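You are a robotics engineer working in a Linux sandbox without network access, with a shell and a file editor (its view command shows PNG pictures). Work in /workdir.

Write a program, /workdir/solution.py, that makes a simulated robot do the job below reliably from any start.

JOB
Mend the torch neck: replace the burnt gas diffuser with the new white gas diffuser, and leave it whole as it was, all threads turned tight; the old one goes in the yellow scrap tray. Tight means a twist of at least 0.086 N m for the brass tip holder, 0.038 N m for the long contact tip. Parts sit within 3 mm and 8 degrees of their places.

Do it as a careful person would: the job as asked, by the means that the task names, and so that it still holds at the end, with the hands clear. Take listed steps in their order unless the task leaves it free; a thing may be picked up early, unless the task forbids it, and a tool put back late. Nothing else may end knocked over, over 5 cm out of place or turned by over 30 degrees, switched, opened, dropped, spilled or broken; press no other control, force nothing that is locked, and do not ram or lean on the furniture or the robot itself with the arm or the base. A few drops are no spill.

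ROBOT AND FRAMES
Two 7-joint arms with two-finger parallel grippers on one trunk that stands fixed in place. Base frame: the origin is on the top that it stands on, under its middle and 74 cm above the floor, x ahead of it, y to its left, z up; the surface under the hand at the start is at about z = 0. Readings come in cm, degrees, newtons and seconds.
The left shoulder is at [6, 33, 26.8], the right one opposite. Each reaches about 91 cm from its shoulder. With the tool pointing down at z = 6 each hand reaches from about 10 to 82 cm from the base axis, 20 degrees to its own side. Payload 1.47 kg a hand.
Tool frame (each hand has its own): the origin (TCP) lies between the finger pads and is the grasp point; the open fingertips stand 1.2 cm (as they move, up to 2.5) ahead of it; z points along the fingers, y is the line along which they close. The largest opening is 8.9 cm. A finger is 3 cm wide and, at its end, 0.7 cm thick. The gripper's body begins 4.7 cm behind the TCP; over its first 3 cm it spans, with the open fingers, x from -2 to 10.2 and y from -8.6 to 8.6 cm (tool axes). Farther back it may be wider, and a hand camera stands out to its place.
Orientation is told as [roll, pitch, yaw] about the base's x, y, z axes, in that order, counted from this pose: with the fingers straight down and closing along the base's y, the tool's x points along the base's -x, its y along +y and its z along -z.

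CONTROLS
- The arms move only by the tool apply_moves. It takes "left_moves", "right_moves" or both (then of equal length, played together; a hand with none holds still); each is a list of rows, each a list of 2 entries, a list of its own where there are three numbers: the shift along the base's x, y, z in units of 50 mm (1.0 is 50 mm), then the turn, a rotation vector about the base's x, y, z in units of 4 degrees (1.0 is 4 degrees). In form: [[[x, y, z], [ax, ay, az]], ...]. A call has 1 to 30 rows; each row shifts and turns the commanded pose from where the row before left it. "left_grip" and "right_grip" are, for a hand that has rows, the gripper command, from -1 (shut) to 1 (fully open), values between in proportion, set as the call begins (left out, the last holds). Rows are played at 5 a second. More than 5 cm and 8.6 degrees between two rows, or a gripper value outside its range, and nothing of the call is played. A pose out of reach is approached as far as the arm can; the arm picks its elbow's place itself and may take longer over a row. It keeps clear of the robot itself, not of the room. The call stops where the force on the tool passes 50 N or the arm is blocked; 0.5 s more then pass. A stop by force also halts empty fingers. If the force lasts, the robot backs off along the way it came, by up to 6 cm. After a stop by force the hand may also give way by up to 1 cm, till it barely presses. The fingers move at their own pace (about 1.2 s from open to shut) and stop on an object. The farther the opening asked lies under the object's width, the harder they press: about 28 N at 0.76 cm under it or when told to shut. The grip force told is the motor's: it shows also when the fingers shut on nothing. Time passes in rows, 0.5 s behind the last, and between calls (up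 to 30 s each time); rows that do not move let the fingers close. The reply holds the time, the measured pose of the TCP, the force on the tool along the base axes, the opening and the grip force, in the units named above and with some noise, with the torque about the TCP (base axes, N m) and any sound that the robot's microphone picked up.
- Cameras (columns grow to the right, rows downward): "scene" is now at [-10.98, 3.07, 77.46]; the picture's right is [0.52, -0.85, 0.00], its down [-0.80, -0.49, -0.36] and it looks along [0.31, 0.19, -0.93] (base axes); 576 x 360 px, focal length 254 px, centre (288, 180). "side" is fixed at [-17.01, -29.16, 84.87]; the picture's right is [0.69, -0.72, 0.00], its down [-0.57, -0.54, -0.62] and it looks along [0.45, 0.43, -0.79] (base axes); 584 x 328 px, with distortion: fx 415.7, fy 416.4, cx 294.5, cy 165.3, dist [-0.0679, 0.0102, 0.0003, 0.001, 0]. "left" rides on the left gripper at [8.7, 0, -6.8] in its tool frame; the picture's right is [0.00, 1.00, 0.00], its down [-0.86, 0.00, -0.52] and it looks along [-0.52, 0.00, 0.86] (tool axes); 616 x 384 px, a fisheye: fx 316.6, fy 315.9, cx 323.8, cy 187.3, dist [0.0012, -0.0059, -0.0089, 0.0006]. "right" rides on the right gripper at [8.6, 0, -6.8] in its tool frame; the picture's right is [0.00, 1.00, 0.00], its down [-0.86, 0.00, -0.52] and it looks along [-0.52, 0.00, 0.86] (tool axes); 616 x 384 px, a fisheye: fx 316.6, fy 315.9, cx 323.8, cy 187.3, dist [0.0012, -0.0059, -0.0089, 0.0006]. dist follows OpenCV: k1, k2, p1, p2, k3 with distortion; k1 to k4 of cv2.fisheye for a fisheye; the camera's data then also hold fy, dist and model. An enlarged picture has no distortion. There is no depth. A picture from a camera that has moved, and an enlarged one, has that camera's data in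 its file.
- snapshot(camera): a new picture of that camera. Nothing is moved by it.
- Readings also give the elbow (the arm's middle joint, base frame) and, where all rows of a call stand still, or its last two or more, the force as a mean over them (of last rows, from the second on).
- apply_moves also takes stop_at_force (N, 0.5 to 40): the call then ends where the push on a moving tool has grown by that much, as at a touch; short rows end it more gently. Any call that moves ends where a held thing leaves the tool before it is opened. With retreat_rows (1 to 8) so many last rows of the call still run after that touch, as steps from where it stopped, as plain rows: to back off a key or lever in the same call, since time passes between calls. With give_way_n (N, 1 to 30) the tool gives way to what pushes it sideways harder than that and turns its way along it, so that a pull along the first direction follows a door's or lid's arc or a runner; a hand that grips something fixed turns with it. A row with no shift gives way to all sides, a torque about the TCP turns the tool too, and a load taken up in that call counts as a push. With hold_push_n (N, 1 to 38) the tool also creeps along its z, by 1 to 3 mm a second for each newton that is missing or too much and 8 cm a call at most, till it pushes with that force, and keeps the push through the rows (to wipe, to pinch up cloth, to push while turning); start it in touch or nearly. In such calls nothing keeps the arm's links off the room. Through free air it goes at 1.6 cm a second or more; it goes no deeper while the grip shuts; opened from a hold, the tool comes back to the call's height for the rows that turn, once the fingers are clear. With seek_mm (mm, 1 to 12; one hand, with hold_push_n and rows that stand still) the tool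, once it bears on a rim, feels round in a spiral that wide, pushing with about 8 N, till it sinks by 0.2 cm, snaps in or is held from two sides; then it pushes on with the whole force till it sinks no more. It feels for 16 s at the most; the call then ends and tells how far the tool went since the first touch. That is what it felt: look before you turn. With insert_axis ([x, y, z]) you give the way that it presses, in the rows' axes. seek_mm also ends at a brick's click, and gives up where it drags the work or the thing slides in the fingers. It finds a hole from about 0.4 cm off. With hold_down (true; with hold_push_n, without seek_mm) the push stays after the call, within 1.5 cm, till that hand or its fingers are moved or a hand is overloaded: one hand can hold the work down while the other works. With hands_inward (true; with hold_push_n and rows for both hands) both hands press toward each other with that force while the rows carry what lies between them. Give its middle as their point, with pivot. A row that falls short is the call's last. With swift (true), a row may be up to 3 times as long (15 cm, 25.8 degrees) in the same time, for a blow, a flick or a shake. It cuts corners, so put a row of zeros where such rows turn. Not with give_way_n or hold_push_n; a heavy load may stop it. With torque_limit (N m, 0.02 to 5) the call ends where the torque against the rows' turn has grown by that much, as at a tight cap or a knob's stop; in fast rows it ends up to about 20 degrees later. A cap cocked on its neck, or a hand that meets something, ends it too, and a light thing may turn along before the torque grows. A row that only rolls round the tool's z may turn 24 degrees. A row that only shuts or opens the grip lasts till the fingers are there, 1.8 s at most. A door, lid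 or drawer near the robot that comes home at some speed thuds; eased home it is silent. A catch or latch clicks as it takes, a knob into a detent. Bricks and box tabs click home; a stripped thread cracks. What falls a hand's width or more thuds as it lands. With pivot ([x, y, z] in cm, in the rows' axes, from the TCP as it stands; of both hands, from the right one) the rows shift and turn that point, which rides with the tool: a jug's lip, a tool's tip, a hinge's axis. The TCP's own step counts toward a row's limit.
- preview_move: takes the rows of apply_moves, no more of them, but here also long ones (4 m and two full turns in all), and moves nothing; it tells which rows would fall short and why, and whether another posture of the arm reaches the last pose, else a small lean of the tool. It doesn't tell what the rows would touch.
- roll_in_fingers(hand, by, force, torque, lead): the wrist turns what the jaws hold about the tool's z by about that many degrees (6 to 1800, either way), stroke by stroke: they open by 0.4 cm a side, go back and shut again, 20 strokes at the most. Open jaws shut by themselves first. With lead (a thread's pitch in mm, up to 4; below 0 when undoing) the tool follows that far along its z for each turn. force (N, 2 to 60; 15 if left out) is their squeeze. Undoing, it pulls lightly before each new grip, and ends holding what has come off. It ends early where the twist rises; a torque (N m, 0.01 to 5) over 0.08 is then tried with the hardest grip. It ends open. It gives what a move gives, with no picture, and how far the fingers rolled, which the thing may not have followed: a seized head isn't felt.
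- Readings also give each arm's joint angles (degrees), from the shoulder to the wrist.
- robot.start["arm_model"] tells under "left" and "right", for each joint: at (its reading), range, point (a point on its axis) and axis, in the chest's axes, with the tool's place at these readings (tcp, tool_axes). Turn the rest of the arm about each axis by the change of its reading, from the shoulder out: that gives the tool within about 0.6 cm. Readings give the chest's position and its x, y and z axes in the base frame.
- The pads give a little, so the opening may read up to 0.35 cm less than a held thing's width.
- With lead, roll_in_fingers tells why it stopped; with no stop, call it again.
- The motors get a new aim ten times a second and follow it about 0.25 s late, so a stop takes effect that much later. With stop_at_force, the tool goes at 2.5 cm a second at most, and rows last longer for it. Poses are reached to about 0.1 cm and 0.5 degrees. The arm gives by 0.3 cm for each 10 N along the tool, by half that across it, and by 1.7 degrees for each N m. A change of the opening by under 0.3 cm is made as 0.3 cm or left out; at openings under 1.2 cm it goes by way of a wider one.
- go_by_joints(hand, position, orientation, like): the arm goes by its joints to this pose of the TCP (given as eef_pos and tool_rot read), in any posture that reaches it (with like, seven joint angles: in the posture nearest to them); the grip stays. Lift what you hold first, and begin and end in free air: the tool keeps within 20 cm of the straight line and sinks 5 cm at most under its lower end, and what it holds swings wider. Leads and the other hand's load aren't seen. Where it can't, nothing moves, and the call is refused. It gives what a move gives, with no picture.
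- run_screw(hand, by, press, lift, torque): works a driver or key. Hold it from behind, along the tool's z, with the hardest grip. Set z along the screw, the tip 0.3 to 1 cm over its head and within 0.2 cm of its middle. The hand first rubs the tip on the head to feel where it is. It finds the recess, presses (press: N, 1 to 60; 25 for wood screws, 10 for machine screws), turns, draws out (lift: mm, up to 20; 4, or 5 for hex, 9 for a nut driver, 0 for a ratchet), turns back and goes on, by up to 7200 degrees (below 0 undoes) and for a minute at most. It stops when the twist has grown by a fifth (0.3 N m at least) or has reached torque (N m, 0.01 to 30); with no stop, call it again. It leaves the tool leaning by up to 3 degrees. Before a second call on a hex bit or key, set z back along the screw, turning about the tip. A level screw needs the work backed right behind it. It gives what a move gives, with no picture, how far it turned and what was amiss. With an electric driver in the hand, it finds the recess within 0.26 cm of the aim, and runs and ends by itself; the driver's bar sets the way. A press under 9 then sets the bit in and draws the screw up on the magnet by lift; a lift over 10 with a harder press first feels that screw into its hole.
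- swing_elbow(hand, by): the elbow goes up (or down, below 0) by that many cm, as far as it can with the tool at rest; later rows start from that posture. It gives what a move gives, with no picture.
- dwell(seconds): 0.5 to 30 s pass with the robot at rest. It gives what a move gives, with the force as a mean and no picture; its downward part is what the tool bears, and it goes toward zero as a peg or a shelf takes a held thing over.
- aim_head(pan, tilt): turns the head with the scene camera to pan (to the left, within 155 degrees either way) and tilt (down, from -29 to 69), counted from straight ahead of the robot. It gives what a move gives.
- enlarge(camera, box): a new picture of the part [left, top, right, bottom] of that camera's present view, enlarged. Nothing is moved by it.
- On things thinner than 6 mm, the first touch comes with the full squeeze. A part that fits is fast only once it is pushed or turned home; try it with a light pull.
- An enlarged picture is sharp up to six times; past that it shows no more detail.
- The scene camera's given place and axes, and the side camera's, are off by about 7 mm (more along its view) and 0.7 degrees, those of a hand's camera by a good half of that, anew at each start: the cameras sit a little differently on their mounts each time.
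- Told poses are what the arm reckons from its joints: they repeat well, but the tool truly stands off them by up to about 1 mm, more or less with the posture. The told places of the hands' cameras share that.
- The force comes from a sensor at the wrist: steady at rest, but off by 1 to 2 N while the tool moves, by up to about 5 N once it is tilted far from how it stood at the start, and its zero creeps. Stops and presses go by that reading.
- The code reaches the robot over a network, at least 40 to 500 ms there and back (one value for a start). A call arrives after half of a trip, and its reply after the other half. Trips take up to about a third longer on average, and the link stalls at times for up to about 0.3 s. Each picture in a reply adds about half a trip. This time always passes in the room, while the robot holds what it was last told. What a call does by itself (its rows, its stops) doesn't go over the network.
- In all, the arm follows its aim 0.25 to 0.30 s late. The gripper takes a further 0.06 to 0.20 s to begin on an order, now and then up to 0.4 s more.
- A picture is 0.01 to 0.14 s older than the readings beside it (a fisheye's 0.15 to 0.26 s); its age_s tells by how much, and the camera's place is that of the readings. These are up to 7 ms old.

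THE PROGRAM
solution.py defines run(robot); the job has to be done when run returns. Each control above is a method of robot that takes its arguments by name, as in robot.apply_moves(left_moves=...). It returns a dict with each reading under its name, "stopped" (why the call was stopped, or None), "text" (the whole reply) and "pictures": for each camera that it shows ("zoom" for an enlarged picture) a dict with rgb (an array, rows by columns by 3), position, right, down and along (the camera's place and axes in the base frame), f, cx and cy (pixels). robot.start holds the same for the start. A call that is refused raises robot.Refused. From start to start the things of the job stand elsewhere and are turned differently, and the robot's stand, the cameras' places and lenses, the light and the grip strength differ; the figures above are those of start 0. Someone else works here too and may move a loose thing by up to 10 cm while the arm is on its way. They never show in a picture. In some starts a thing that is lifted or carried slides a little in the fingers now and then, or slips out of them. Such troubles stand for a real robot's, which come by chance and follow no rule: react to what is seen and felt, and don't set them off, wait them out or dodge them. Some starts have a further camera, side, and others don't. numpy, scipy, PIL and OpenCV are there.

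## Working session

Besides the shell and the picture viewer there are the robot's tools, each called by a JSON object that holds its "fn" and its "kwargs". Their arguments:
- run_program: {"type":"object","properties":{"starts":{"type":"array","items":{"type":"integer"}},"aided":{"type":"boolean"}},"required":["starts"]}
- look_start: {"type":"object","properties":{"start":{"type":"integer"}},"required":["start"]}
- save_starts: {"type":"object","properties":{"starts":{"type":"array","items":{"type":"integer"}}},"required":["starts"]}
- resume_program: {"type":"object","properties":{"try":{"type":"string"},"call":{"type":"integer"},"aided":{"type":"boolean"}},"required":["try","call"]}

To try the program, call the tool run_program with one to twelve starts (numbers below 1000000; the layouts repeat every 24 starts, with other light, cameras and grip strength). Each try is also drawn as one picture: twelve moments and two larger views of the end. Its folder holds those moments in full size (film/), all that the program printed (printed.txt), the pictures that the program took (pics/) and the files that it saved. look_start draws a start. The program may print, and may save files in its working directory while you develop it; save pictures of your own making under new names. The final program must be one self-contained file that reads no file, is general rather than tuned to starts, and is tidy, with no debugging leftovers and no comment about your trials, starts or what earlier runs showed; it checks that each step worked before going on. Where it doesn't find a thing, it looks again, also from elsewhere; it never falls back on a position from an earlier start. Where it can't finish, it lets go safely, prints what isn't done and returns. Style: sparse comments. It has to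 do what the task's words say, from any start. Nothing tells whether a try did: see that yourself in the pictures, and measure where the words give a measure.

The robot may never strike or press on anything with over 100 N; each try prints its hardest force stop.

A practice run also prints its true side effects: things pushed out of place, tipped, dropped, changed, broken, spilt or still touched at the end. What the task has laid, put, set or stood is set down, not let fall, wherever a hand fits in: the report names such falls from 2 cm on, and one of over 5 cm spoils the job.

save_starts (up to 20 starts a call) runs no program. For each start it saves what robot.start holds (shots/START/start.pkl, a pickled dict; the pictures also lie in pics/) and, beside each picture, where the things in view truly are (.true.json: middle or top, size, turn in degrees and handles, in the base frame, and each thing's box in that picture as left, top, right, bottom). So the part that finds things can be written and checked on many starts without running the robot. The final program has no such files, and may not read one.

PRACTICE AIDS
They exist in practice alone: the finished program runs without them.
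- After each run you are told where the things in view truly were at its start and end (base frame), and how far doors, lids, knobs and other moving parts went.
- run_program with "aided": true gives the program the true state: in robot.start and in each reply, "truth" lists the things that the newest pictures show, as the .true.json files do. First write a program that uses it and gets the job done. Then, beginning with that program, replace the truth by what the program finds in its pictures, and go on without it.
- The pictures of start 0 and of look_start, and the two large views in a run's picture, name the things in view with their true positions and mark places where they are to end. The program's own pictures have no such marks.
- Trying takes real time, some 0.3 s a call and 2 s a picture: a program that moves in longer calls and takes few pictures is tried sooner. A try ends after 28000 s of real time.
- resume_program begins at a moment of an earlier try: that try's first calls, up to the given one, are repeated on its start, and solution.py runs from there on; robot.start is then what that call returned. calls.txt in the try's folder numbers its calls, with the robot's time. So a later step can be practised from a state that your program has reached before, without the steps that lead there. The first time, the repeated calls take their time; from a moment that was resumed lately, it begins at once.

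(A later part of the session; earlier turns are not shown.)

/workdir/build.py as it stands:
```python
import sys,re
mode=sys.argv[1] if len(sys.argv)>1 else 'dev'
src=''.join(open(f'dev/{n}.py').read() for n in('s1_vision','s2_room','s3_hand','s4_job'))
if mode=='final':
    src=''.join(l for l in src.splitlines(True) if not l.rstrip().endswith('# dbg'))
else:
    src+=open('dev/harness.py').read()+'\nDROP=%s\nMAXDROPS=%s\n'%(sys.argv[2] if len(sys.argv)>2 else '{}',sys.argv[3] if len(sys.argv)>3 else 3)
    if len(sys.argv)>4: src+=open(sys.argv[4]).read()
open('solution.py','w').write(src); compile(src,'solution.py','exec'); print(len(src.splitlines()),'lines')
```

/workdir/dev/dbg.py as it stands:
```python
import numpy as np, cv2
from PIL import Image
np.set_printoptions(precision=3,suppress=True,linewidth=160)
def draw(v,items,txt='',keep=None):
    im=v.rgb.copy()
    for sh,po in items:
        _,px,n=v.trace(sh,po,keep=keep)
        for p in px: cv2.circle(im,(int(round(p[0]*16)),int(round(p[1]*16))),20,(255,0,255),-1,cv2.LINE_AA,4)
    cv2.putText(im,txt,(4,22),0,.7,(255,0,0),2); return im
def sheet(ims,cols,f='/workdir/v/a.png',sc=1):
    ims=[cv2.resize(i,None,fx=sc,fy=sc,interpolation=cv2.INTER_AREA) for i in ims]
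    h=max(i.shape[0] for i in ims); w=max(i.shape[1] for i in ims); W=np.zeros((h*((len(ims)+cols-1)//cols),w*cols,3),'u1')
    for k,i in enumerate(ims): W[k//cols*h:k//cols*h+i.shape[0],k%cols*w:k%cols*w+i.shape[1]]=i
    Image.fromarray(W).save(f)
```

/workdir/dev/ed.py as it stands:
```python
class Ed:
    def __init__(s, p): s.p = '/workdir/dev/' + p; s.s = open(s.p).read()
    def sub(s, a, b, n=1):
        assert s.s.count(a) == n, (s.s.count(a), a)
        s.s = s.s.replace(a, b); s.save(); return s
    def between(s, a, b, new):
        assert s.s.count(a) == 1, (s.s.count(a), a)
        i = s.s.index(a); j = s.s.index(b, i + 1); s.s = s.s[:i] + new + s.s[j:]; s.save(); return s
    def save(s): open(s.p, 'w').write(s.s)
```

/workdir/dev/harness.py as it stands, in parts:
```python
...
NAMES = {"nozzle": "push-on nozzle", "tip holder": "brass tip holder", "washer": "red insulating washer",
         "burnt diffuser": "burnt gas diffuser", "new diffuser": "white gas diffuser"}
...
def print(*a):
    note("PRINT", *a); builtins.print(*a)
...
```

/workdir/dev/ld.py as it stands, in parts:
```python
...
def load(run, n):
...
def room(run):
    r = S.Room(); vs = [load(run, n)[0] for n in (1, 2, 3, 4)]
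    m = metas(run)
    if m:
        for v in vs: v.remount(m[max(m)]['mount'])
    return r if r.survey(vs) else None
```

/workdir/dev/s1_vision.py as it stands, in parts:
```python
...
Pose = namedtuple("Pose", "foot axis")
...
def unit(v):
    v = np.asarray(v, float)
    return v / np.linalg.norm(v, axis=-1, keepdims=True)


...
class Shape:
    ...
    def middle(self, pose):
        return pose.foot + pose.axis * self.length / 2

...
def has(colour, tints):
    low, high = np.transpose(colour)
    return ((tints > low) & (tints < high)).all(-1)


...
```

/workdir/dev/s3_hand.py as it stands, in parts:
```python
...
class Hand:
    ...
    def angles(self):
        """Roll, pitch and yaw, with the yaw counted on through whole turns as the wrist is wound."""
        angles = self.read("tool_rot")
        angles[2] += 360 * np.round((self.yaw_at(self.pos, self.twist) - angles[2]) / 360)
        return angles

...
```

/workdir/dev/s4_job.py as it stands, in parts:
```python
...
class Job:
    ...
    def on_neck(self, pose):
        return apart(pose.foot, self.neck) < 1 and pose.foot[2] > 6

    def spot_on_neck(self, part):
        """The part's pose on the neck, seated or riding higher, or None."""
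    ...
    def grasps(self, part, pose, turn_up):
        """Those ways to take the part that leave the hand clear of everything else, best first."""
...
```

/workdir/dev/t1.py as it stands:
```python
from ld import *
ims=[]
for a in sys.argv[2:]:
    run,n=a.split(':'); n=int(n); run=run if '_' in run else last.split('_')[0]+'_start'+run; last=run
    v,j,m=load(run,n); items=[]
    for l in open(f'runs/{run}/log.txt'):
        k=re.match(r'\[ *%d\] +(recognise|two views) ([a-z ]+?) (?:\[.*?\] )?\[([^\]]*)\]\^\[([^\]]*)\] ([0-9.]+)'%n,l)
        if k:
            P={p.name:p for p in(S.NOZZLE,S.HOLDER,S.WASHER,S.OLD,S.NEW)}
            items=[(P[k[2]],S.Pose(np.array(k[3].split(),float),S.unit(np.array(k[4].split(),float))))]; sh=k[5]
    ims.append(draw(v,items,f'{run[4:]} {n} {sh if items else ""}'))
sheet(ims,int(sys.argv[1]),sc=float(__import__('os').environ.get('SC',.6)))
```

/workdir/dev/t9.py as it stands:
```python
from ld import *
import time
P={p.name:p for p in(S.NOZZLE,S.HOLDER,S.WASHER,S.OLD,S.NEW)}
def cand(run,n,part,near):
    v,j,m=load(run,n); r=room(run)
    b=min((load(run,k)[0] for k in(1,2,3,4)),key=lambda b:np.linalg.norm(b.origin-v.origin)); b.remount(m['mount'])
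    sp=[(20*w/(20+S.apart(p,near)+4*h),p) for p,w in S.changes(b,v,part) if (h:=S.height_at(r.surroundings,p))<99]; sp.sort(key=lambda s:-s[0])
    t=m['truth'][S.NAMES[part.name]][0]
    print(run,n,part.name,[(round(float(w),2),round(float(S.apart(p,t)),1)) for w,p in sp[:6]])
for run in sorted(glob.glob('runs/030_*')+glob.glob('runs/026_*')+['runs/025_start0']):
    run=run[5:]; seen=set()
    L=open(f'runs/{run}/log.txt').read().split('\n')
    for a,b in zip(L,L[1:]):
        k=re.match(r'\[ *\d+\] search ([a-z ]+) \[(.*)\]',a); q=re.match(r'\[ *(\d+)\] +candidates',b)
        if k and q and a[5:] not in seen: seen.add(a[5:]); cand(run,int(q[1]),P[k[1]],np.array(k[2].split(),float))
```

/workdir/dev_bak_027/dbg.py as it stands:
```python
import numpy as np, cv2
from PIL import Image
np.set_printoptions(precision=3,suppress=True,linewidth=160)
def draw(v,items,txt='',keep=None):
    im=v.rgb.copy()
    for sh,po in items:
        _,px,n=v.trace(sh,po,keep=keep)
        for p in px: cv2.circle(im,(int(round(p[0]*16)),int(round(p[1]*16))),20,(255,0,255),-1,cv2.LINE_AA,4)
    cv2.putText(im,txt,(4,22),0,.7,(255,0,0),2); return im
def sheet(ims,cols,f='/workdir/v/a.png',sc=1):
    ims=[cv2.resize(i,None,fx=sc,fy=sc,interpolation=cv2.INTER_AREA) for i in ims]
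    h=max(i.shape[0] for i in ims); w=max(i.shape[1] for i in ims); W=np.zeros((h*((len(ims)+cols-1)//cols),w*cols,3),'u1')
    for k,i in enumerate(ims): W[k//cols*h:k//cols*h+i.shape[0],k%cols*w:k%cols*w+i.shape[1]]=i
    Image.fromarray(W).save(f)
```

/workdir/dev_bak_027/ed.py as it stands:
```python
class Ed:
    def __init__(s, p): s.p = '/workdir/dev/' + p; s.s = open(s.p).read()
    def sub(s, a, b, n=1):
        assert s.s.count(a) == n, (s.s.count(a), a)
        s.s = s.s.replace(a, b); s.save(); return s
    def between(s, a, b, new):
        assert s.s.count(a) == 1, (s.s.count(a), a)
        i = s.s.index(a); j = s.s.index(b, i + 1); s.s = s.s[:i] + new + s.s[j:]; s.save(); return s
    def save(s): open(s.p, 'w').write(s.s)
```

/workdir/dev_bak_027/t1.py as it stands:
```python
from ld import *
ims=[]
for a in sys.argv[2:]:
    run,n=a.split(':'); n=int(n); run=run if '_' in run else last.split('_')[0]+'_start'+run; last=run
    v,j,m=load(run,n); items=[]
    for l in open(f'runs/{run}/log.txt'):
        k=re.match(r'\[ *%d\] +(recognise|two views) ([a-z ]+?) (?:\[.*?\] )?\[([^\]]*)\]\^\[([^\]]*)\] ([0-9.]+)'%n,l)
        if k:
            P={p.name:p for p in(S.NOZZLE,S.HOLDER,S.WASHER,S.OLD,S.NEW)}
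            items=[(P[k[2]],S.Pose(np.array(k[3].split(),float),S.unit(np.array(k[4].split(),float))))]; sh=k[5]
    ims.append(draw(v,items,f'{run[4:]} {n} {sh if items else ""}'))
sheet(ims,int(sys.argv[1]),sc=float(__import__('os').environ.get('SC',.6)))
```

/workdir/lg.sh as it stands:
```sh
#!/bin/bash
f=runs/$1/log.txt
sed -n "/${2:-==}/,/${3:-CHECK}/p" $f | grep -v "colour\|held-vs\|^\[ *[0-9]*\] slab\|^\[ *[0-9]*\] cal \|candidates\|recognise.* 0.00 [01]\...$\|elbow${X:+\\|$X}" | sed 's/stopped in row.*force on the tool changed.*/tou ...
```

```bash
cd /workdir && sed -i "s/+\['runs\/025_start0'\]//" dev/t9.py && sed -i "s/t=m\['truth'\]\[S.NAMES\[part.name\]\]\[0\]/t=m['truth'].get(S.NAMES[part.name],[(0,0,0)])[0]/" dev/t9.py && python3 dev/t9.py; cat > dev/t10.py <<'E'
from ld import *
import time
for run,n,part in (('030_start72',34,S.NOZZLE),('030_start72',13,S.NOZZLE),('030_start72',79,S.NOZZLE)):
    v,j,m=load(run,n); j.over_neck=lambda h:None; j.look=lambda p:v; t=time.time(); print(j.spot_on_neck(part),m['truth'][S.NAMES[part.name]],time.time()-t)
for run,part,foot,axis in (('030_start30',S.HOLDER,(33.55,-18.37,.78),(.27,-.96,-.11)),('030_start30',S.OLD,(36.2,-21.36,.89),(-.46,.89,.09)),('030_start36',S.OLD,(32.85,-4.82,.91),(.89,-.46,0)),('030_start30',S.WASHER,(33.3,-15.1,0),(0,0,1)),('026_start30',S.NOZZLE,(34.96,-21.69,1.29),(.99,-.11,0)),('030_start25',S.HOLDER,(39.6,-6.25,.85),(-.8,-.6,-.1))):
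    v,j,m=load(run,20); j.room=room(run); j.room.plate.centre=j.neck; j.hand.side='right'; j.hand.base=np.array([6,-33,0.]); pose=S.Pose(np.array(foot),S.unit(axis))
    t=time.time(); g=j.grasps(part,pose,True); print(run,part.name,len(g),round(time.time()-t,1),[(x.angles[1:].round().tolist(),round(x.opening,1),(x.pos-part.middle(pose)).round(1).tolist()) for x in g[:3]])
E
python3 dev/t10.py
```

```text
026_start27 14 nozzle [(0.8, 0.6), (0.08, 41.1)]
026_start27 27 nozzle [(0.7, 0.9), (0.08, 43.3)]
026_start30 14 nozzle [(0.82, 1.0), (0.1, 27.8)]
026_start36 14 nozzle [(0.8, 1.8), (0.13, 12.1), (0.07, 14.0)]
026_start43 50 nozzle [(0.82, 0.8), (0.17, 12.3), (0.1, 9.5), (0.04, 27.4)]
026_start43 56 nozzle [(0.72, 0.9), (0.22, 15.6), (0.12, 9.8), (0.04, 32.1)]
026_start43 64 nozzle [(0.84, 1.3), (0.08, 26.0)]
026_start46 14 nozzle [(0.77, 0.4), (0.15, 14.9), (0.07, 15.2)]
Pose(foot=array([24.461,  8.055,  7.382]), axis=array([-0.007,  0.052,  0.999])) ([24.5, 8.2, 11.4], 3, 100.0) 0.7171216011047363
Pose(foot=array([24.439,  8.08 ,  6.467]), axis=array([-0.002,  0.002,  1.   ])) ([24.5, 8.0, 10.5], 0, -90.0) 0.3777623176574707
Pose(foot=array([24.472,  8.068,  7.383]), axis=array([-0.007,  0.051,  0.999])) ([24.5, 8.2, 11.4], 3, 100.0) 0.722017765045166
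030_start30 tip holder 11 0.2 [([60.0, -74.0], np.float64(1.7), [0.5, -1.6, 2.1]), ([60.0, -74.0], np.float64(1.7), [0.5, -1.6, 2.1]), ([0.0, 16.0], np.float64(5.4), [0.6, 0.2, 2.0])]
030_start30 burnt diffuser 9 0.2 [([0.0, -333.0], np.float64(3.4), [-1.0, -0.5, 1.7]), ([-15.0, -333.0], np.float64(3.4), [-1.2, -0.6, 2.0]), ([-15.0, -333.0], np.float64(3.4), [-0.8, -0.4, 2.2])]
030_start36 burnt diffuser 2 0.2 [([40.0, -207.0], np.float64(2.6), [-0.6, 0.3, 2.3]), ([40.0, -117.0], np.float64(2.7), [-0.8, -1.6, 2.5])]
030_start30 washer 21 0.5 [([0.0, 3.0], np.float64(2.6), [0.0, 0.0, 2.4]), ([0.0, -12.0], np.float64(3.4), [0.6, -0.1, 2.4]), ([0.0, 3.0], np.float64(3.4), [0.6, 0.0, 2.4])]
026_start30 nozzle 6 0.2 [([-15.0, -6.0], np.float64(3.5), [-3.1, 0.3, 1.8]), ([-15.0, -276.0], 8.9, [-0.1, -1.1, 0.9]), ([-30.0, -6.0], np.float64(3.5), [-3.3, 0.4, 1.9])]
030_start25 tip holder 57 0.2 [([60.0, -143.0], np.float64(2.4), [-1.4, -1.0, 2.0]), ([60.0, -143.0], np.float64(1.7), [-1.4, -1.0, 2.0]), ([60.0, -143.0], np.float64(2.4), [-1.4, -1.0, 2.0])]
```

```bash
cd /workdir && python3 - <<'E'
import sys; sys.path.insert(0,'dev')
from ed import Ed
e=Ed('x2.py')
e.sub("                break\n","                if part in job.places and job.on_neck(job.places[part]): return builtins.print('; '.join(res))\n                break\n")
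E
python3 build.py dev "{}" 3 dev/x2.py
```

```text
1531 lines
```

{"fn": "run_program", "kwargs": {"starts": [25,30,36,72,41,47], "aided": true}}

```text
start 25: the program ran to its end; ended at 1542 s after 937 calls; force stops 0; side effects: none; picture: runs/031_start25/film.png
truly, at the start (base frame, cm): white gas diffuser middle [28.6, 15.2, 1.9], turned -93.0 degrees; long contact tip middle [24.5, -2.0, 12.9], turned -90.0 degrees; push-on nozzle middle [24.5, -2.0, 10.5], turned -90.0 degrees; scrap tray top [25.9, -17.6, 0.4], turned -110.0 degrees; leaflet middle [48.4, -2.9, 12.8], turned -86.0 degrees; spares board middle [28.6, 15.2, 0.9], turned -93.0 degrees; yellow scrap tray middle [25.9, -17.6, 1.4], turned -110.0 degrees; torch neck stand middle [24.5, -2.0, 5.6], turned -90.0 degrees
truly, at the end (base frame, cm): 
nozz 179; nozz 84; tip  303; tip  85; wash 98; FAIL wash too many setbacks with the washer ([24.1, -9.8, 0.3], 0) pic91; burn 94; burn 88; new  241; new  210

start 30: the program ran to its end; ended at 1362 s after 957 calls; force stops 0; side effects: none; picture: runs/031_start30/film.png
truly, at the start (base frame, cm): white gas diffuser middle [23.4, 17.0, 1.9], turned -124.0 degrees; long contact tip middle [24.5, -2.0, 12.9], turned -90.0 degrees; push-on nozzle middle [24.5, -2.0, 10.5], turned -90.0 degrees; scrap tray top [26.1, -20.2, 0.4], turned -92.0 degrees; yellow scrap tray middle [26.1, -20.2, 1.4], turned -92.0 degrees; leaflet middle [49.4, -1.7, 12.8], turned -107.0 degrees; torch neck stand middle [24.5, -2.0, 5.6], turned -90.0 degrees; spares board middle [23.4, 17.0, 0.9], turned -124.0 degrees; contact tip box middle [53.5, 30.0, 1.4], turned -90.0 degrees
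truly, at the end (base frame, cm): white gas diffuser middle [47.9, -48.8, 1.0], turned -158.0 degrees; red insulating washer middle [24.8, -27.0, 1.0], turned 147.0 degrees; brass tip holder middle [53.2, -37.1, 0.8], turned -140.0 degrees; long contact tip middle [53.2, -37.1, 2.6], turned -140.0 degrees; push-on nozzle middle [40.3, -33.7, 4.0], turned 140.0 degrees; burnt gas diffuser middle [35.2, -46.4, 1.0], turned -69.0 degrees; scrap tray top [26.1, -20.2, 0.4], turned -92.0 degrees; red tape gun middle [50.9, -74.9, 2.9], turned 0.0 degrees; yellow scrap tray middle [26.1, -20.2, 1.4], turned -92.0 degrees; blanket weight middle [32.3, 68.5, 2.3], turned -90.0 degrees; blanket weight middle [25.1, 69.3, 2.3], turned -90.0 degrees; blanket weight middle [17.8, 68.5, 2.3], turned -90.0 degrees; weight rack middle [21.5, 77.5, 0.9], turned -90.0 degrees; orange spatter blanket middle [24.5, 48.9, 2.3], its own corners [[22.6, 50.0, 0.1], [19.7, 35.6, 2.7], [24.0, 47.9, 6.7], [31.9, 64.5, 0.6]], 24% lying open; blanket weight middle [10.6, 69.3, 2.3], turned -90.0 degrees
nozz 155; nozz 141; tip  265; tip  71; wash 75; FAIL wash cannot find the washer ([24.8, -27.0, 1.0], 90) pic165; burn 79; burn 149; new  88; new  142

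start 36: the program ran to its end; ended at 1232 s after 885 calls; force stops 0; side effects: none; picture: runs/031_start36/film.png
truly, at the start (base frame, cm): white gas diffuser middle [22.5, 21.2, 1.9], turned -101.0 degrees; long contact tip middle [24.5, 3.0, 12.9], turned -90.0 degrees; push-on nozzle middle [24.5, 3.0, 10.5], turned -90.0 degrees; scrap tray top [23.4, -13.5, 0.4], turned -111.0 degrees; leaflet middle [44.6, -0.3, 12.8], turned -98.0 degrees; spares board middle [22.5, 21.2, 0.9], turned -101.0 degrees; torch neck stand middle [24.5, 3.0, 5.6], turned -90.0 degrees; contact tip box middle [53.5, 35.0, 1.4], turned -90.0 degrees; yellow scrap tray middle [23.4, -13.5, 1.4], turned -111.0 degrees
truly, at the end (base frame, cm): white gas diffuser middle [48.0, -47.9, 1.0], turned -65.0 degrees; red insulating washer middle [51.2, -35.6, 0.3], turned -3.0 degrees; long contact tip middle [26.7, -10.4, 1.0], turned -145.0 degrees; push-on nozzle middle [38.1, -33.7, 4.0], turned -136.0 degrees; burnt gas diffuser middle [35.0, -46.9, 1.0], turned -123.0 degrees; scrap tray top [23.5, -13.5, 0.4], turned -111.0 degrees; red tape gun middle [50.9, -70.0, 2.9], turned 0.0 degrees; blanket weight middle [32.4, 73.5, 2.3], turned -90.0 degrees; blanket weight middle [25.1, 74.3, 2.3], turned -90.0 degrees; orange spatter blanket middle [24.5, 53.9, 2.3], its own corners [[22.6, 55.0, 0.1], [19.7, 40.6, 2.7], [24.0, 52.9, 6.7], [31.9, 69.5, 0.6]], 24% lying open; blanket weight middle [17.9, 73.5, 2.3], turned -90.0 degrees; yellow scrap tray middle [23.5, -13.5, 1.4], turned -111.0 degrees; weight rack middle [21.5, 82.5, 0.9], turned -90.0 degrees; blanket weight middle [10.6, 74.3, 2.3], turned -90.0 degrees
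nozz 202; nozz 144; tip  190; FAIL tip  cannot find the tip holder ([26.7, -10.1, 1.2], 0) pic106; wash 66; wash 72; burn 106; burn 64; new  86; new  154

start 72: the program ran to its end; ended at 1142 s after 759 calls; force stops 0; side effects: none; picture: runs/031_start72/film.png
truly, at the start (base frame, cm): white gas diffuser middle [29.0, 26.3, 1.9], turned -94.0 degrees; long contact tip middle [24.5, 8.0, 12.9], turned -90.0 degrees; push-on nozzle middle [24.5, 8.0, 10.5], turned -90.0 degrees; scrap tray top [23.8, -7.9, 0.4], turned -64.0 degrees; leaflet middle [50.6, 2.8, 12.8], turned -81.0 degrees; contact tip box middle [53.5, 40.0, 1.4], turned -90.0 degrees; gas nozzle box middle [61.5, 40.0, 1.8], turned -90.0 degrees; orange spatter blanket middle [24.4, 58.9, 2.3], its own corners [[22.6, 60.0, 0.1], [19.7, 45.6, 2.7], [24.0, 57.9, 6.7], [31.9, 74.5, 0.6]], 24% lying open; drive roller box middle [69.5, 40.0, 1.6], turned -90.0 degrees; yellow scrap tray middle [23.8, -7.9, 1.4], turned -64.0 degrees
truly, at the end (base frame, cm): white gas diffuser middle [49.0, -43.8, 1.0], turned 165.0 degrees; red insulating washer middle [51.3, -31.2, 0.3], turned -69.0 degrees; brass tip holder middle [25.7, 0.2, 0.8], turned -59.0 degrees; long contact tip middle [24.3, -0.8, 0.6], turned -59.0 degrees; push-on nozzle middle [38.0, -30.3, 4.0], turned 110.0 degrees; burnt gas diffuser middle [36.2, -43.5, 1.0], turned 26.0 degrees; scrap tray top [23.8, -7.9, 0.4], turned -64.0 degrees; red tape gun middle [50.9, -64.9, 2.9], turned 0.0 degrees; orange spatter blanket middle [24.4, 58.9, 2.3], its own corners [[22.6, 60.0, 0.1], [19.7, 45.6, 2.7], [24.0, 57.9, 6.7], [31.9, 74.5, 0.6]], 24% lying open; blanket weight middle [32.3, 78.5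, 2.3], turned -90.0 degrees; blanket weight middle [25.1, 79.3, 2.3], turned -90.0 degrees; blanket weight middle [17.8, 78.5, 2.3], turned -90.0 degrees; yellow scrap tray middle [23.8, -7.9, 1.4], turned -64.0 degrees
nozz 85; nozz 123; FAIL tip  cannot find the tip holder ([25.7, 0.2, 0.8], 96) pic80; wash 73; wash 169; burn 116; burn 116; new  86; new  78

start 41: the program ran to its end; ended at 2578 s after 1931 calls; force stops 0; side effects: none; picture: runs/031_start41/film.png
truly, at the start (base frame, cm): white gas diffuser middle [22.1, 12.8, 1.9], turned -94.0 degrees; long contact tip middle [24.5, -2.0, 12.9], turned -90.0 degrees; push-on nozzle middle [24.5, -2.0, 10.5], turned -90.0 degrees; scrap tray top [22.6, -19.7, 0.4], turned -99.0 degrees; leaflet middle [45.8, -5.1, 12.8], turned -80.0 degrees; yellow scrap tray middle [22.6, -19.7, 1.4], turned -99.0 degrees; torch neck stand middle [24.5, -2.0, 5.6], turned -90.0 degrees; spares board middle [22.1, 12.8, 0.9], turned -94.0 degrees
truly, at the end (base frame, cm): white gas diffuser middle [45.6, -50.4, 1.0], turned -155.0 degrees; red insulating washer middle [26.9, -16.8, 0.7], turned 155.0 degrees; brass tip holder middle [50.6, -38.6, 0.8], turned 4.0 degrees; long contact tip middle [50.6, -38.6, 2.6], turned 5.0 degrees; push-on nozzle middle [37.1, -40.0, 4.0], turned 26.0 degrees; burnt gas diffuser middle [31.7, -52.5, 1.0], turned 113.0 degrees; scrap tray top [22.6, -19.7, 0.4], turned -99.0 degrees; red tape gun middle [50.9, -74.9, 2.9], turned 0.0 degrees; blanket weight middle [32.3, 68.5, 2.3], turned -90.0 degrees; blanket weight middle [25.1, 69.3, 2.3], turned -90.0 degrees; yellow scrap tray middle [22.6, -19.7, 1.4], turned -99.0 degrees; blanket weight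 middle [17.8, 68.5, 2.3], turned -90.0 degrees; weight rack middle [21.5, 77.5, 0.9], turned -90.0 degrees; orange spatter blanket middle [24.5, 48.9, 2.3], its own corners [[22.6, 50.0, 0.1], [19.7, 35.6, 2.7], [24.0, 47.9, 6.7], [31.9, 64.5, 0.6]], 24% lying open; blanket weight middle [10.6, 69.3, 2.3], turned -90.0 degrees
!!! FOUND WRONG burnt diffuser [31.6, -52.5, 1.0] [ 0.04 -0.33  0.15] tilt 90 88
nozz 110; nozz 80; tip  202; tip  164; wash 94; FAIL wash cannot find the washer ([26.9, -16.8, 0.7], 0) pic116; burn 78; FAIL burn too many setbacks with the burnt diffuser ([31.7, -52.5, 1.0], 90) pic310; new  92; new  82

start 47: the program ran to its end; ended at 1106 s after 690 calls; force stops 0; side effects: none; picture: runs/031_start47/film.png
truly, at the start (base frame, cm): white gas diffuser middle [17.0, 22.5, 1.9], turned -84.0 degrees; long contact tip middle [19.5, 8.0, 12.9], turned -90.0 degrees; push-on nozzle middle [19.5, 8.0, 10.5], turned -90.0 degrees; scrap tray top [18.6, -13.7, 0.4], turned -78.0 degrees; leaflet middle [42.9, 7.1, 12.8], turned -106.0 degrees; contact tip box middle [48.5, 40.0, 1.4], turned -90.0 degrees; gas nozzle box middle [56.5, 40.0, 1.8], turned -90.0 degrees; drive roller box middle [64.5, 40.0, 1.6], turned -90.0 degrees; torch neck stand middle [19.5, 8.0, 5.6], turned -90.0 degrees; spares board middle [17.0, 22.5, 0.9], turned -84.0 degrees; yellow scrap tray middle [18.6, -13.7, 1.4], turned -78.0 degrees
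truly, at the end (base frame, cm): 
nozz 80; nozz 80; tip  291; tip  75; FAIL wash cannot find the washer ([26.3, -16.8, 0.3], 0) pic88; burn 87; burn 78; new  94; new  131
```

```bash
cd /workdir && X="held \|confirm\|recog\|closed\|set down" ./lg.sh 031_start25 "== washer 1" "FAILED" | sed -n '5,14p'; for a in "30 washer 1" "36 tip holder 1" "72 tip holder 0" "41 washer 1" "47 washer 0"; do s=${a%% *}; echo "-- $a"; sed -n "/== ${a#* }/,/FAILED/p" runs/031_start$s/log.txt | sed -n '/INJECTED/,$p' | grep -v "slab\|elbow\|0.00 0.00$" | sed 's/  */ /g' | cut -c1-135 | head -12; done
```

```text
[81] INJECTED DROP washer [24.49, -2.02, 16.72] 0.00
[81] PRINT Trying again: the washer slipped out of the fingers.
[82] on neck washer None None 0 None
[82] search washer [24.428 -2.019 14.056]
[85] inspect washer [24.062 -9.856 0.049] 0.93 1.00
[85] found washer [24.1, -9.8, 0.3] [-0.04 -0.05 0.05] tilt 0 1
[85] PRINT Trying again: found no way to take the washer.
[86] inspect washer [24.061 -9.85 0.045] 0.93 1.00
[86] found washer [24.1, -9.8, 0.3] [-0.04 -0.05 0.04] tilt 0 1
[86] PRINT Trying again: found no way to take the washer.
-- 30 washer 1
[100] INJECTED DROP washer [29.93, -22.84, 7.9] 0.00
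[100] PRINT Trying again: the washer slipped out of the fingers.
[100] search washer [ 29.875 -22.757 5.294]
[101] candidates [(0.64, [24.9, -26.8]), (0.1, [43.4, -35.9]), (0.09, [24.5, 1.4]), (0.07, [53.6, -37.0]), (0.06, [39.4, -33.0]), (0.06
[102] recognise washer [ 24.881 -26.835 1. ] [ 24.85 -27.22 0.97]^[ 0.54 0.84 -0.01] 0.57 1.00
[108] recognise washer [ 25.011 -26.972 0.971] [ 24.81 -27.17 0.97]^[ 0.54 0.84 -0. ] 0.22 0.62
[109] candidates [(0.38, [25.1, -27.4]), (0.1, [25.5, -1.6]), (0.09, [28.2, -0.6]), (0.09, [43.9, -38.2]), (0.03, [-4.1, -55.7]), (0.01
[110] recognise washer [ 25.1 -27.406 1. ] [ 24.93 -26.91 1.64]^[ 0.44 0.9 -0.03] 0.68 0.96
[115] recognise washer [52.226 52.821 1. ] [52.82 53.8 -0. ]^[0. 0. 1.] 0.00 1.00
[116] recognise washer [ 25.058 -26.64 1.635] [ 24.62 -27.94 0.58]^[ 0.5 0.84 -0.2 ] 0.28 0.62
[117] candidates [(0.7, [25.0, -26.8]), (0.11, [41.6, -32.3]), (0.1, [41.0, -35.4]), (0.08, [53.5, -37.0]), (0.02, [38.7, -76.2]), (0.0
[118] recognise washer [ 24.986 -26.773 1. ] [ 24.87 -27.32 1.06]^[0.55 0.84 0. ] 0.69 1.00
-- 36 tip holder 1
[ 70] INJECTED DROP tip holder [25.7, -5.23, 18.92] 0.00
[ 70] PRINT Trying again: the tip holder slipped out of the fingers.
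[ 70] search tip holder [25.736 -5.226 16.214]
[ 71] candidates [(0.32, [27.4, -10.5]), (0.24, [25.0, 3.8]), (0.04, [42.4, -39.6])]
[ 72] recognise tip holder [ 27.388 -10.467 1. ] [ 28.94 -11.08 1.09]^[-0.76 0.57 0.31] 0.40 0.71
[ 73] recognise tip holder [24.965 3.846 1. ] [24.46 3.29 1.5 ]^[0. 0. 1.] 0.00 0.21
[ 75] candidates [(0.45, [26.6, -9.9]), (0.37, [24.6, 6.4]), (0.06, [41.1, -36.0])]
[ 76] recognise tip holder [26.62 -9.879 1. ] [ 25.77 -10.23 2.27]^[ 0.95 -0.18 -0.26] 0.49 0.79
[ 77] recognise tip holder [24.643 6.352 1. ] [24.56 3.09 3.24]^[ 0.28 0.85 -0.45] 0.45 0.96
[ 79] recognise tip holder [ 27.668 -10.591 1.764] [ 27.25 -10.49 0.4 ]^[0. 0. 1.] 0.00 0.12
[ 80] candidates [(0.36, [25.3, 1.8]), (0.16, [27.2, -11.8]), (0.05, [3.6, -55.2]), (0.04, [62.4, -17.3]), (0.04, [41.7, -42.0]), (0.03
[ 81] recognise tip holder [25.265 1.808 1. ] [22.53 1.01 3.12]^[ 0.8 0.37 -0.46] 0.34 0.62
-- 72 tip holder 0
[ 39] INJECTED DROP tip holder [25.22, 2.39, 16.13] 0.00
[ 39] PRINT Trying again: the tip holder slipped out of the fingers.
[ 39] search tip holder [25.208 2.4 13.333]
[ 40] candidates [(0.41, [25.7, -0.1]), (0.29, [25.0, 9.7]), (0.04, [42.1, -35.7])]
[ 41] recognise tip holder [25.694 -0.137 1. ] [22.69 -3.12 1.99]^[ 0.86 0.4 -0.31] 0.33 0.79
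[ 42] recognise tip holder [25.046 9.662 1. ] [24.56 8.78 1.5 ]^[0. 0. 1.] 0.00 0.38
[ 44] candidates [(0.43, [25.5, -0.2]), (0.4, [26.4, 5.9]), (0.03, [41.7, -38.6]), (0.02, [40.9, 55.5])]
[ 45] recognise tip holder [25.513 -0.24 1. ] [26.49 0.2 1.14]^[-0.84 -0.49 -0.21] 0.47 0.62
[ 46] recognise tip holder [26.357 5.932 1. ] [26.11 6.23 1.35]^[-0.02 0.02 1. ] 0.51 0.67
[ 49] recognise tip holder [26.067 6.263 3.348] [23.83 9.4 3.42]^[ 0.79 -0.53 -0.31] 0.31 0.62
[ 50] recognise tip holder [24.797 -0.782 0.711] [26.89 0.24 -0.25]^[-0.87 -0.16 0.46] 0.42 0.71
[ 51] recognise tip holder [25.146 -0.087 0.673] [25.14 0.76 0. ]^[0. 0. 1.] 0.00 0.38
-- 41 washer 1
[ 83] INJECTED DROP washer [23.61, -11.99, 7.96] 0.00
[ 83] PRINT Trying again: the washer slipped out of the fingers.
[ 83] search washer [ 23.566 -11.95 5.229]
[ 84] candidates [(0.19, [26.6, -16.5]), (0.13, [25.5, -1.9]), (0.12, [28.3, -0.7]), (0.06, [41.0, -46.9]), (0.04, [36.5, -38.8]), (0.0
[ 85] recognise washer [ 26.581 -16.549 1. ] [ 26.92 -16.96 0.53]^[-0.03 -0.01 1. ] 0.73 1.00
[ 86] recognise washer [ 26.915 -16.961 0.825] [ 26.64 -17.12 0.82]^[0.9 0.41 0.12] 0.29 0.83
[ 87] candidates [(0.57, [26.9, -16.6]), (0.12, [24.4, 1.3]), (0.08, [-2.3, -28.6]), (0.07, [39.5, -43.6]), (0.06, [50.8, -38.9]), (0.0
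[ 88] recognise washer [ 26.895 -16.631 1. ] [ 26.89 -17.04 0.48]^[-0. -0.02 1. ] 0.65 1.00
[ 94] inspect washer [ 26.893 -17.04 0.475] 0.00 0.33
[ 94] recognise washer [ 26.891 -17.047 0.775] [ 27.48 -16.98 1.32]^[-0.92 0.38 -0.01] 0.27 0.83
[ 94] no way to [23. 16. 32.] [ 0. 25. 10.88]
[ 95] candidates [(0.08, [37.7, -40.0]), (0.07, [50.6, -38.7])]
-- 47 washer 0
[ 60] INJECTED DROP washer [28.17, -19.44, 6.88] 0.00
[ 60] PRINT Trying again: the washer slipped out of the fingers.
[ 60] search washer [ 28.187 -19.473 4.254]
[ 61] candidates [(0.63, [25.9, -17.2]), (0.11, [39.9, -27.8]), (0.08, [50.5, -29.2]), (0.08, [36.4, -68.2]), (0.06, [-8.4, -26.4]), (0
[ 62] recognise washer [ 25.877 -17.203 1. ] [ 26.27 -16.81 0.04]^[-0.04 -0.11 0.99] 0.76 1.00
[ 63] inspect washer [ 27.34 -16.35 0.041] 0.07 0.62
[ 63] recognise washer [ 26.262 -16.844 0.339] [ 26.22 -17.12 1. ]^[-0.98 0.13 -0.14] 0.27 0.92
[ 64] candidates [(0.72, [26.1, -16.6]), (0.08, [19.9, 10.1]), (0.07, [20.8, 13.8]), (0.05, [-8.3, -45.2]), (0.01, [48.8, 61.3])]
[ 65] recognise washer [ 26.063 -16.61 1. ] [ 26.23 -16.81 0.12]^[0.01 0.02 1. ] 0.75 1.00
[ 66] recognise washer [ 26.23 -16.805 0.422] [ 26. -17.41 0.92]^[-0.82 0.58 0.03] 0.27 0.67
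[ 67] candidates [(0.13, [38.1, -24.2]), (0.12, [37.8, -28.2]), (0.08, [50.5, -29.0])]
[ 71] candidates [(0.72, [25.9, -16.4]), (0.09, [20.3, 4.2]), (0.08, [40.9, -34.6]), (0.08, [19.7, 6.9]), (0.08, [36.9, -25.4]), (0.03,
```

```bash
cd /workdir && SC=0.42 python3 dev/t1.py 6 031_start25:85 30:102 30:108 30:116 41:85 41:86 41:94 47:62 47:63 47:66 36:72 36:76 36:79 72:41 72:45 72:50 72:51 72:46
```

```text
(no output)
```

View /workdir/v/a.png

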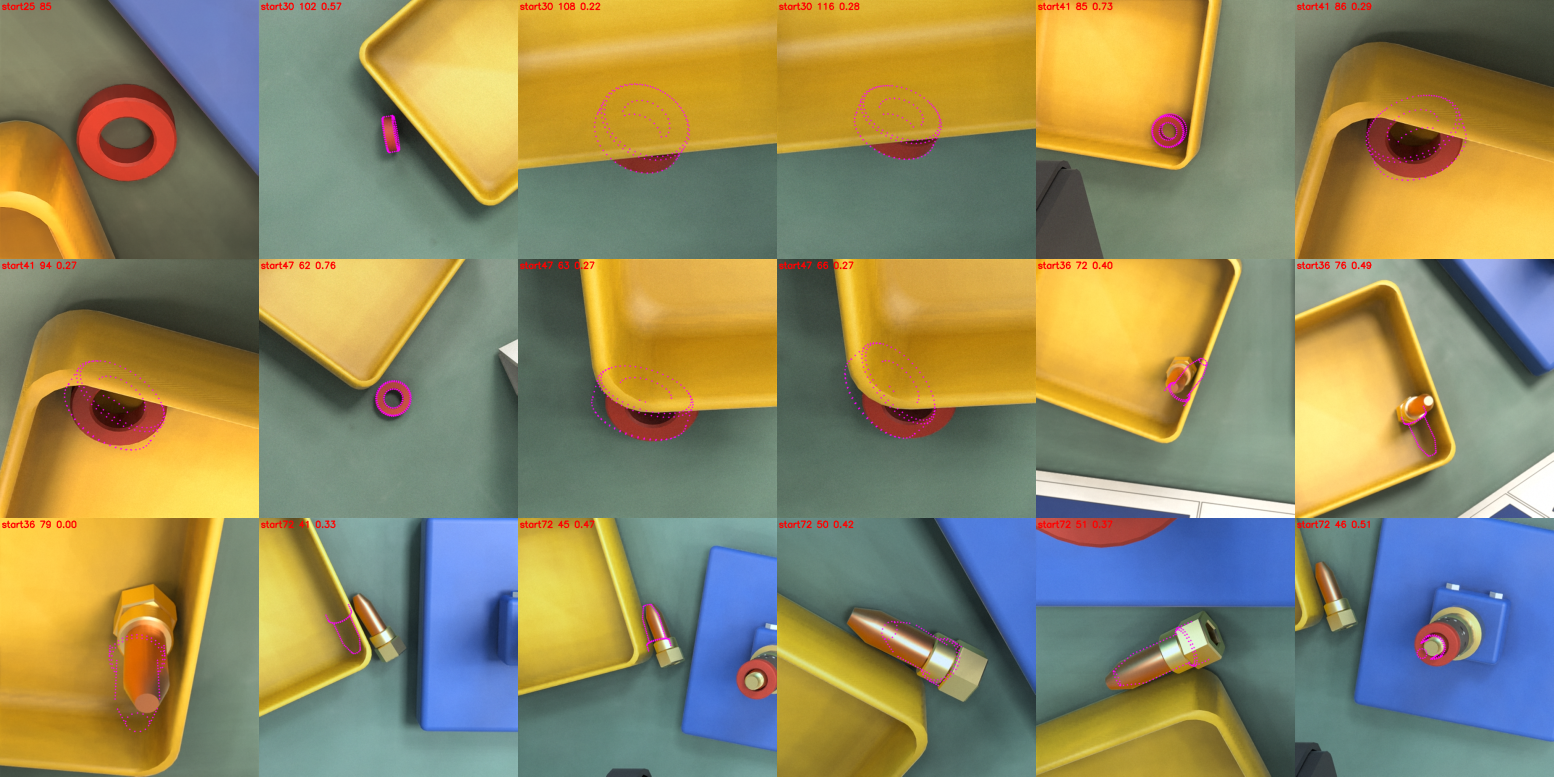

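```bash
cd /workdir && cat > dev/t11.py <<'E'
from ld import *
import cv2
ims=[]
for a in sys.argv[1:]:
    run,n=a.split(':'); v,j,m=load(run,int(n)); t=v.tints
    r,b=t[...,0],t[...,1]
    m1=(r>0.42)&(r<1.0)&(b<-0.28)&(b>-0.7); m2=(r>0.62)&(r<1.3)&(b<=-0.7)
    im=v.rgb.copy(); o=np.zeros_like(im); o[...,0]=np.clip(r*255,0,255); o[...,1]=np.clip(-b*150,0,255); o2=im//3; o2[m1]=(255,0,255); o2[m2]=(0,255,255)
    ims.append(np.vstack([im,o2]))
    tr=S.has(S.YELLOW,t); print(a,tr.any() and np.percentile(r[tr],[5,50,95,99]).round(2))
sheet(ims,9,sc=.33)
E
python3 dev/t11.py 031_start36:72 031_start36:76 031_start36:79 031_start72:41 031_start72:50 031_start72:51 030_start25:53 030_start30:57 030_start25:50 030_start25:236 031_start41:86 031_start30:108 031_start47:63 030_start25:72 030_start25:73 030_start30:55 030_start30:52 031_start72:46; for r in runs/03[01]_*; do echo $r $(grep -ac "slipped out" $r/log.txt) $(grep -ac INJECTED $r/log.txt) $(grep -ac "closed" $r/log.txt); done
```

```text
031_start36:72 [0.32 0.44 0.51 0.55]
031_start36:76 [0.33 0.44 0.59 0.6 ]
031_start36:79 [0.37 0.45 0.56 0.59]
031_start72:41 [0.35 0.45 0.54 0.57]
031_start72:50 [0.38 0.46 0.53 0.56]
031_start72:51 [0.39 0.44 0.47 0.55]
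030_start25:53 [0.31 0.41 0.53 0.59]
030_start30:57 [0.34 0.42 0.46 0.54]
030_start25:50 [0.34 0.49 0.6  0.61]
030_start25:236 False
031_start41:86 [0.31 0.42 0.47 0.52]
031_start30:108 [0.42 0.48 0.52 0.53]
031_start47:63 [0.41 0.48 0.54 0.56]
030_start25:72 [0.37 0.41 0.43 0.44]
030_start25:73 [0.3  0.41 0.59 0.6 ]
030_start30:55 [0.33 0.41 0.52 0.59]
030_start30:52 [0.4  0.46 0.61 0.61]
031_start72:46 [0.35 0.43 0.5  0.56]
runs/030_start25 9 8 17
runs/030_start30 8 8 18
runs/030_start36 10 10 23
runs/030_start72 4 4 9
runs/031_start25 10 10 26
runs/031_start30 10 10 26
runs/031_start36 11 10 25
runs/031_start41 10 10 54
runs/031_start47 9 9 19
runs/031_start72 9 9 21
```

View /workdir/v/a.png

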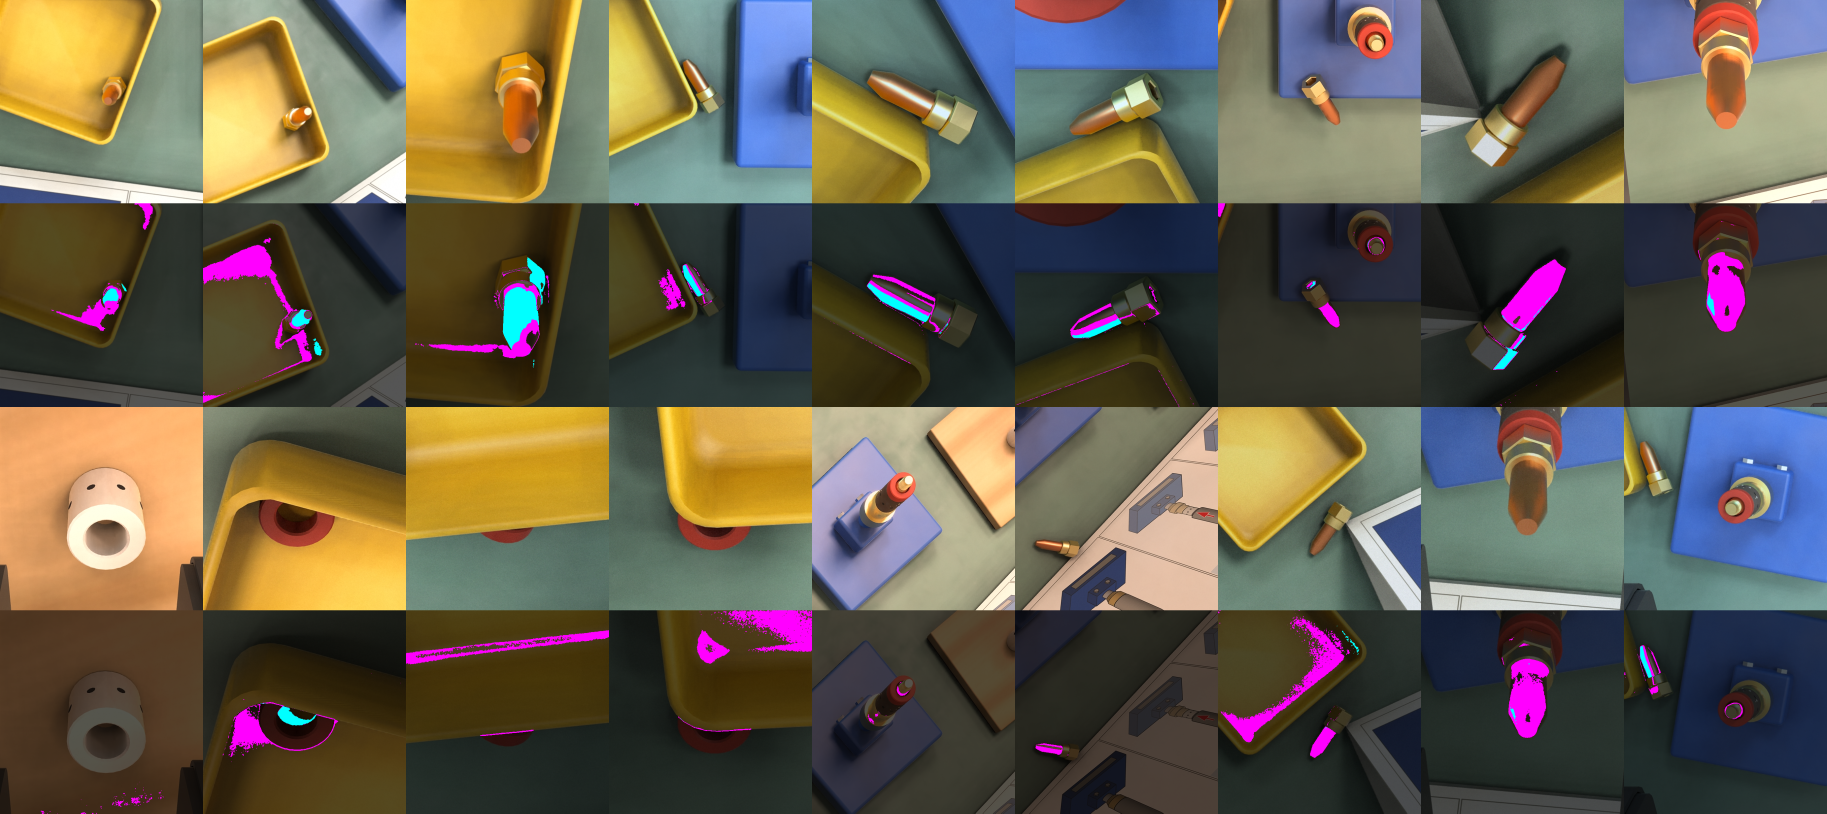

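```bash
cd /workdir && X="confirm\|recog\|found \|no way to \[" ./lg.sh 031_start41 "== burnt diffuser 1" "FAILED" | sed -n '5,36p'; echo; X="confirm\|recog\|found \|no way to \[" ./lg.sh 031_start25 "== tip holder 0" "== tip holder 1" | sed -n '4,40p'
```

```text
[131] INJECTED DROP burnt diffuser [29.98, -22.92, 8.06] 0.00
[131] PRINT Trying again: the burnt diffuser slipped out of the fingers.
[131] search burnt diffuser [30.001 -22.912 5.073]
[135] two views burnt diffuser [32.41 -22.51 1.14]^[0.54 0.84 -0.02] 0.69
[135] grasp [0. 0. -122.953] 3.35 [0. 0. 1.549]
[137] closed burnt diffuser 1.89 [-1.3 -0.3 0.2]
[138] held burnt diffuser [0.026 0.041 0.008] [-1. -0.007 -0.027] 0.30 | [-0.073 0.1 0.147] [-1. -0.007 -0.008] 0.81
[138] set down burnt diffuser [0.033 -0.144 -0.055] [-1.5 -0.6 0.7]
[140] two views burnt diffuser [30.67 -53.01 0.95]^[0.92 0.38 0.] 0.77
[140] grasp [0. 0. -157.528] 3.35 [-0. 0. 1.701]
[142] closed burnt diffuser 1.89 [-1.3 -0.6 0.3]
[143] held burnt diffuser [-0.105 -0.018 0.015] [1. -0.003 0.001] 0.90 | [-0.127 -0.02 0.039] [1. -0.003 0.001] 0.90
[143] set down burnt diffuser [-0.004 -0.119 -0.054] [-1.3 -0.1 0.8]
[145] two views burnt diffuser [31.08 -51.76 0.93]^[0.38 -0.92 -0.] 0.89
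[145] grasp [0. 0. -67.36] 3.35 [0. 0. 1.716]
[147] closed burnt diffuser 1.89 [-1.3 -0.6 0.3]
[148] held burnt diffuser [0.003 -0.037 0.004] [1. 0.008 0.007] 0.89 | [0.002 -0.043 0.002] [1. 0.008 0.01] 0.90
[148] set down burnt diffuser [-0.025 -0.048 -0.063] [-1.7 -0.2 1.]
[150] two views burnt diffuser [31.1 -51.64 0.93]^[0.39 -0.92 0.01] 0.90
[150] grasp [0. 0. -67.016] 3.35 [0. 0. 1.712]
[152] closed burnt diffuser 1.89 [-1. -0.5 0.4]
[153] held burnt diffuser [0.056 0.035 0.025] [-1. -0.004 -0.008] 0.27 | [0.082 0.106 0.059] [-1. -0.004 0.001] 0.85
[153] set down burnt diffuser [0.137 -0.036 -0.112] [-1.4 -0.3 0.7]
[155] two views burnt diffuser [32.58 -52.2 1.02]^[-0.93 -0.38 -0.03] 0.58
[155] grasp [0. 0. -157.768] 3.35 [0. 0. 1.657]
[157] closed burnt diffuser 1.89 [-1.1 -0.6 0.2]
[158] held burnt diffuser [-0.079 -0.03 0.007] [1. -0.016 -0.011] 0.81 | [-0.105 -0.031 0.022] [1. -0.016 0.001] 0.91
[158] set down burnt diffuser [0.139 -0.147 -0.024] [-1.1 0. 0.9]
[158] PRINT Trying again: the burnt diffuser does not stay upright.
[160] two views burnt diffuser [31.17 -51.73 0.93]^[0.37 -0.93 0.] 0.93
[160] grasp [0. 0. -68.046] 3.35 [0. 0. 1.711]
[162] closed burnt diffuser 1.89 [-1. -0.5 0.2]

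[42] on neck tip holder [-0.011 -0.009 0.217] [0.005 -0.002 1.] 0.95 0.58
[42] roll it has come off its thread and is still held [-0.055 0.073 13.96] [0.1 0.1 78.9] 1.51 stopped: it has come off its threa
[42] INJECTED DROP tip holder [28.21, -19.56, 15.62] 0.00
[42] PRINT Trying again: the tip holder slipped out of the fingers.
[42] search tip holder [28.207 -19.566 12.777]
[46] two views tip holder [25.66 -17.51 1.17]^[0.02 -0.99 -0.12] 0.86
[46] grasp [0. 0. -88.883] 2.96 [-0.023 1.191 2.118]
[48] closed tip holder 1.57 [0.6 -0.1 0.2]
[49] held tip holder [-0.026 0.052 -0.003] [-0.993 -0.001 0.114] 0.72 | [0.027 0.064 -0.03] [-0.994 -0.001 0.108] 0.95
[49] set down tip holder [0.074 -0.045 -0.064] [0.4 -0.2 0.2]
[51] two views tip holder [58.72 -35.13 0.9]^[-0.88 -0.46 -0.12] 0.94
[51] grasp [0. 60. -152.38] 2.39 [-1.518 -0.794 1.946]
[53] closed tip holder 1.01 [2.3 1.4 2.2]
[54] held tip holder [0.042 -0.001 0.015] [-0.598 0.005 -0.801] 0.34 | [-0.435 -0.053 0.575] [-0.594 0.005 -0.804] 0.56
[54] set down tip holder [0.614 -0.384 -0.126] [0.8 0.8 0.4]
[55] inspect tip holder [50.966 -36.707 0.004] 0.98 0.96
[55] grasp [0. 0. -94.712] 2.96 [0. 0. 0.743]
[57] closed tip holder 1.51 [0.6 0.2 0.]
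[58] held tip holder [0.015 -0.003 0.004] [-0.007 0. -1.] 0.11 | [0.184 0.035 1.579] [0.079 0.001 -0.997] 0.90
[58] set down tip holder [0.219 0.247 0.373] [1. 0.2 0.2]
[59] inspect tip holder [51.061 -36.742 0.002] 0.98 1.00
[59] == tip holder 1
```

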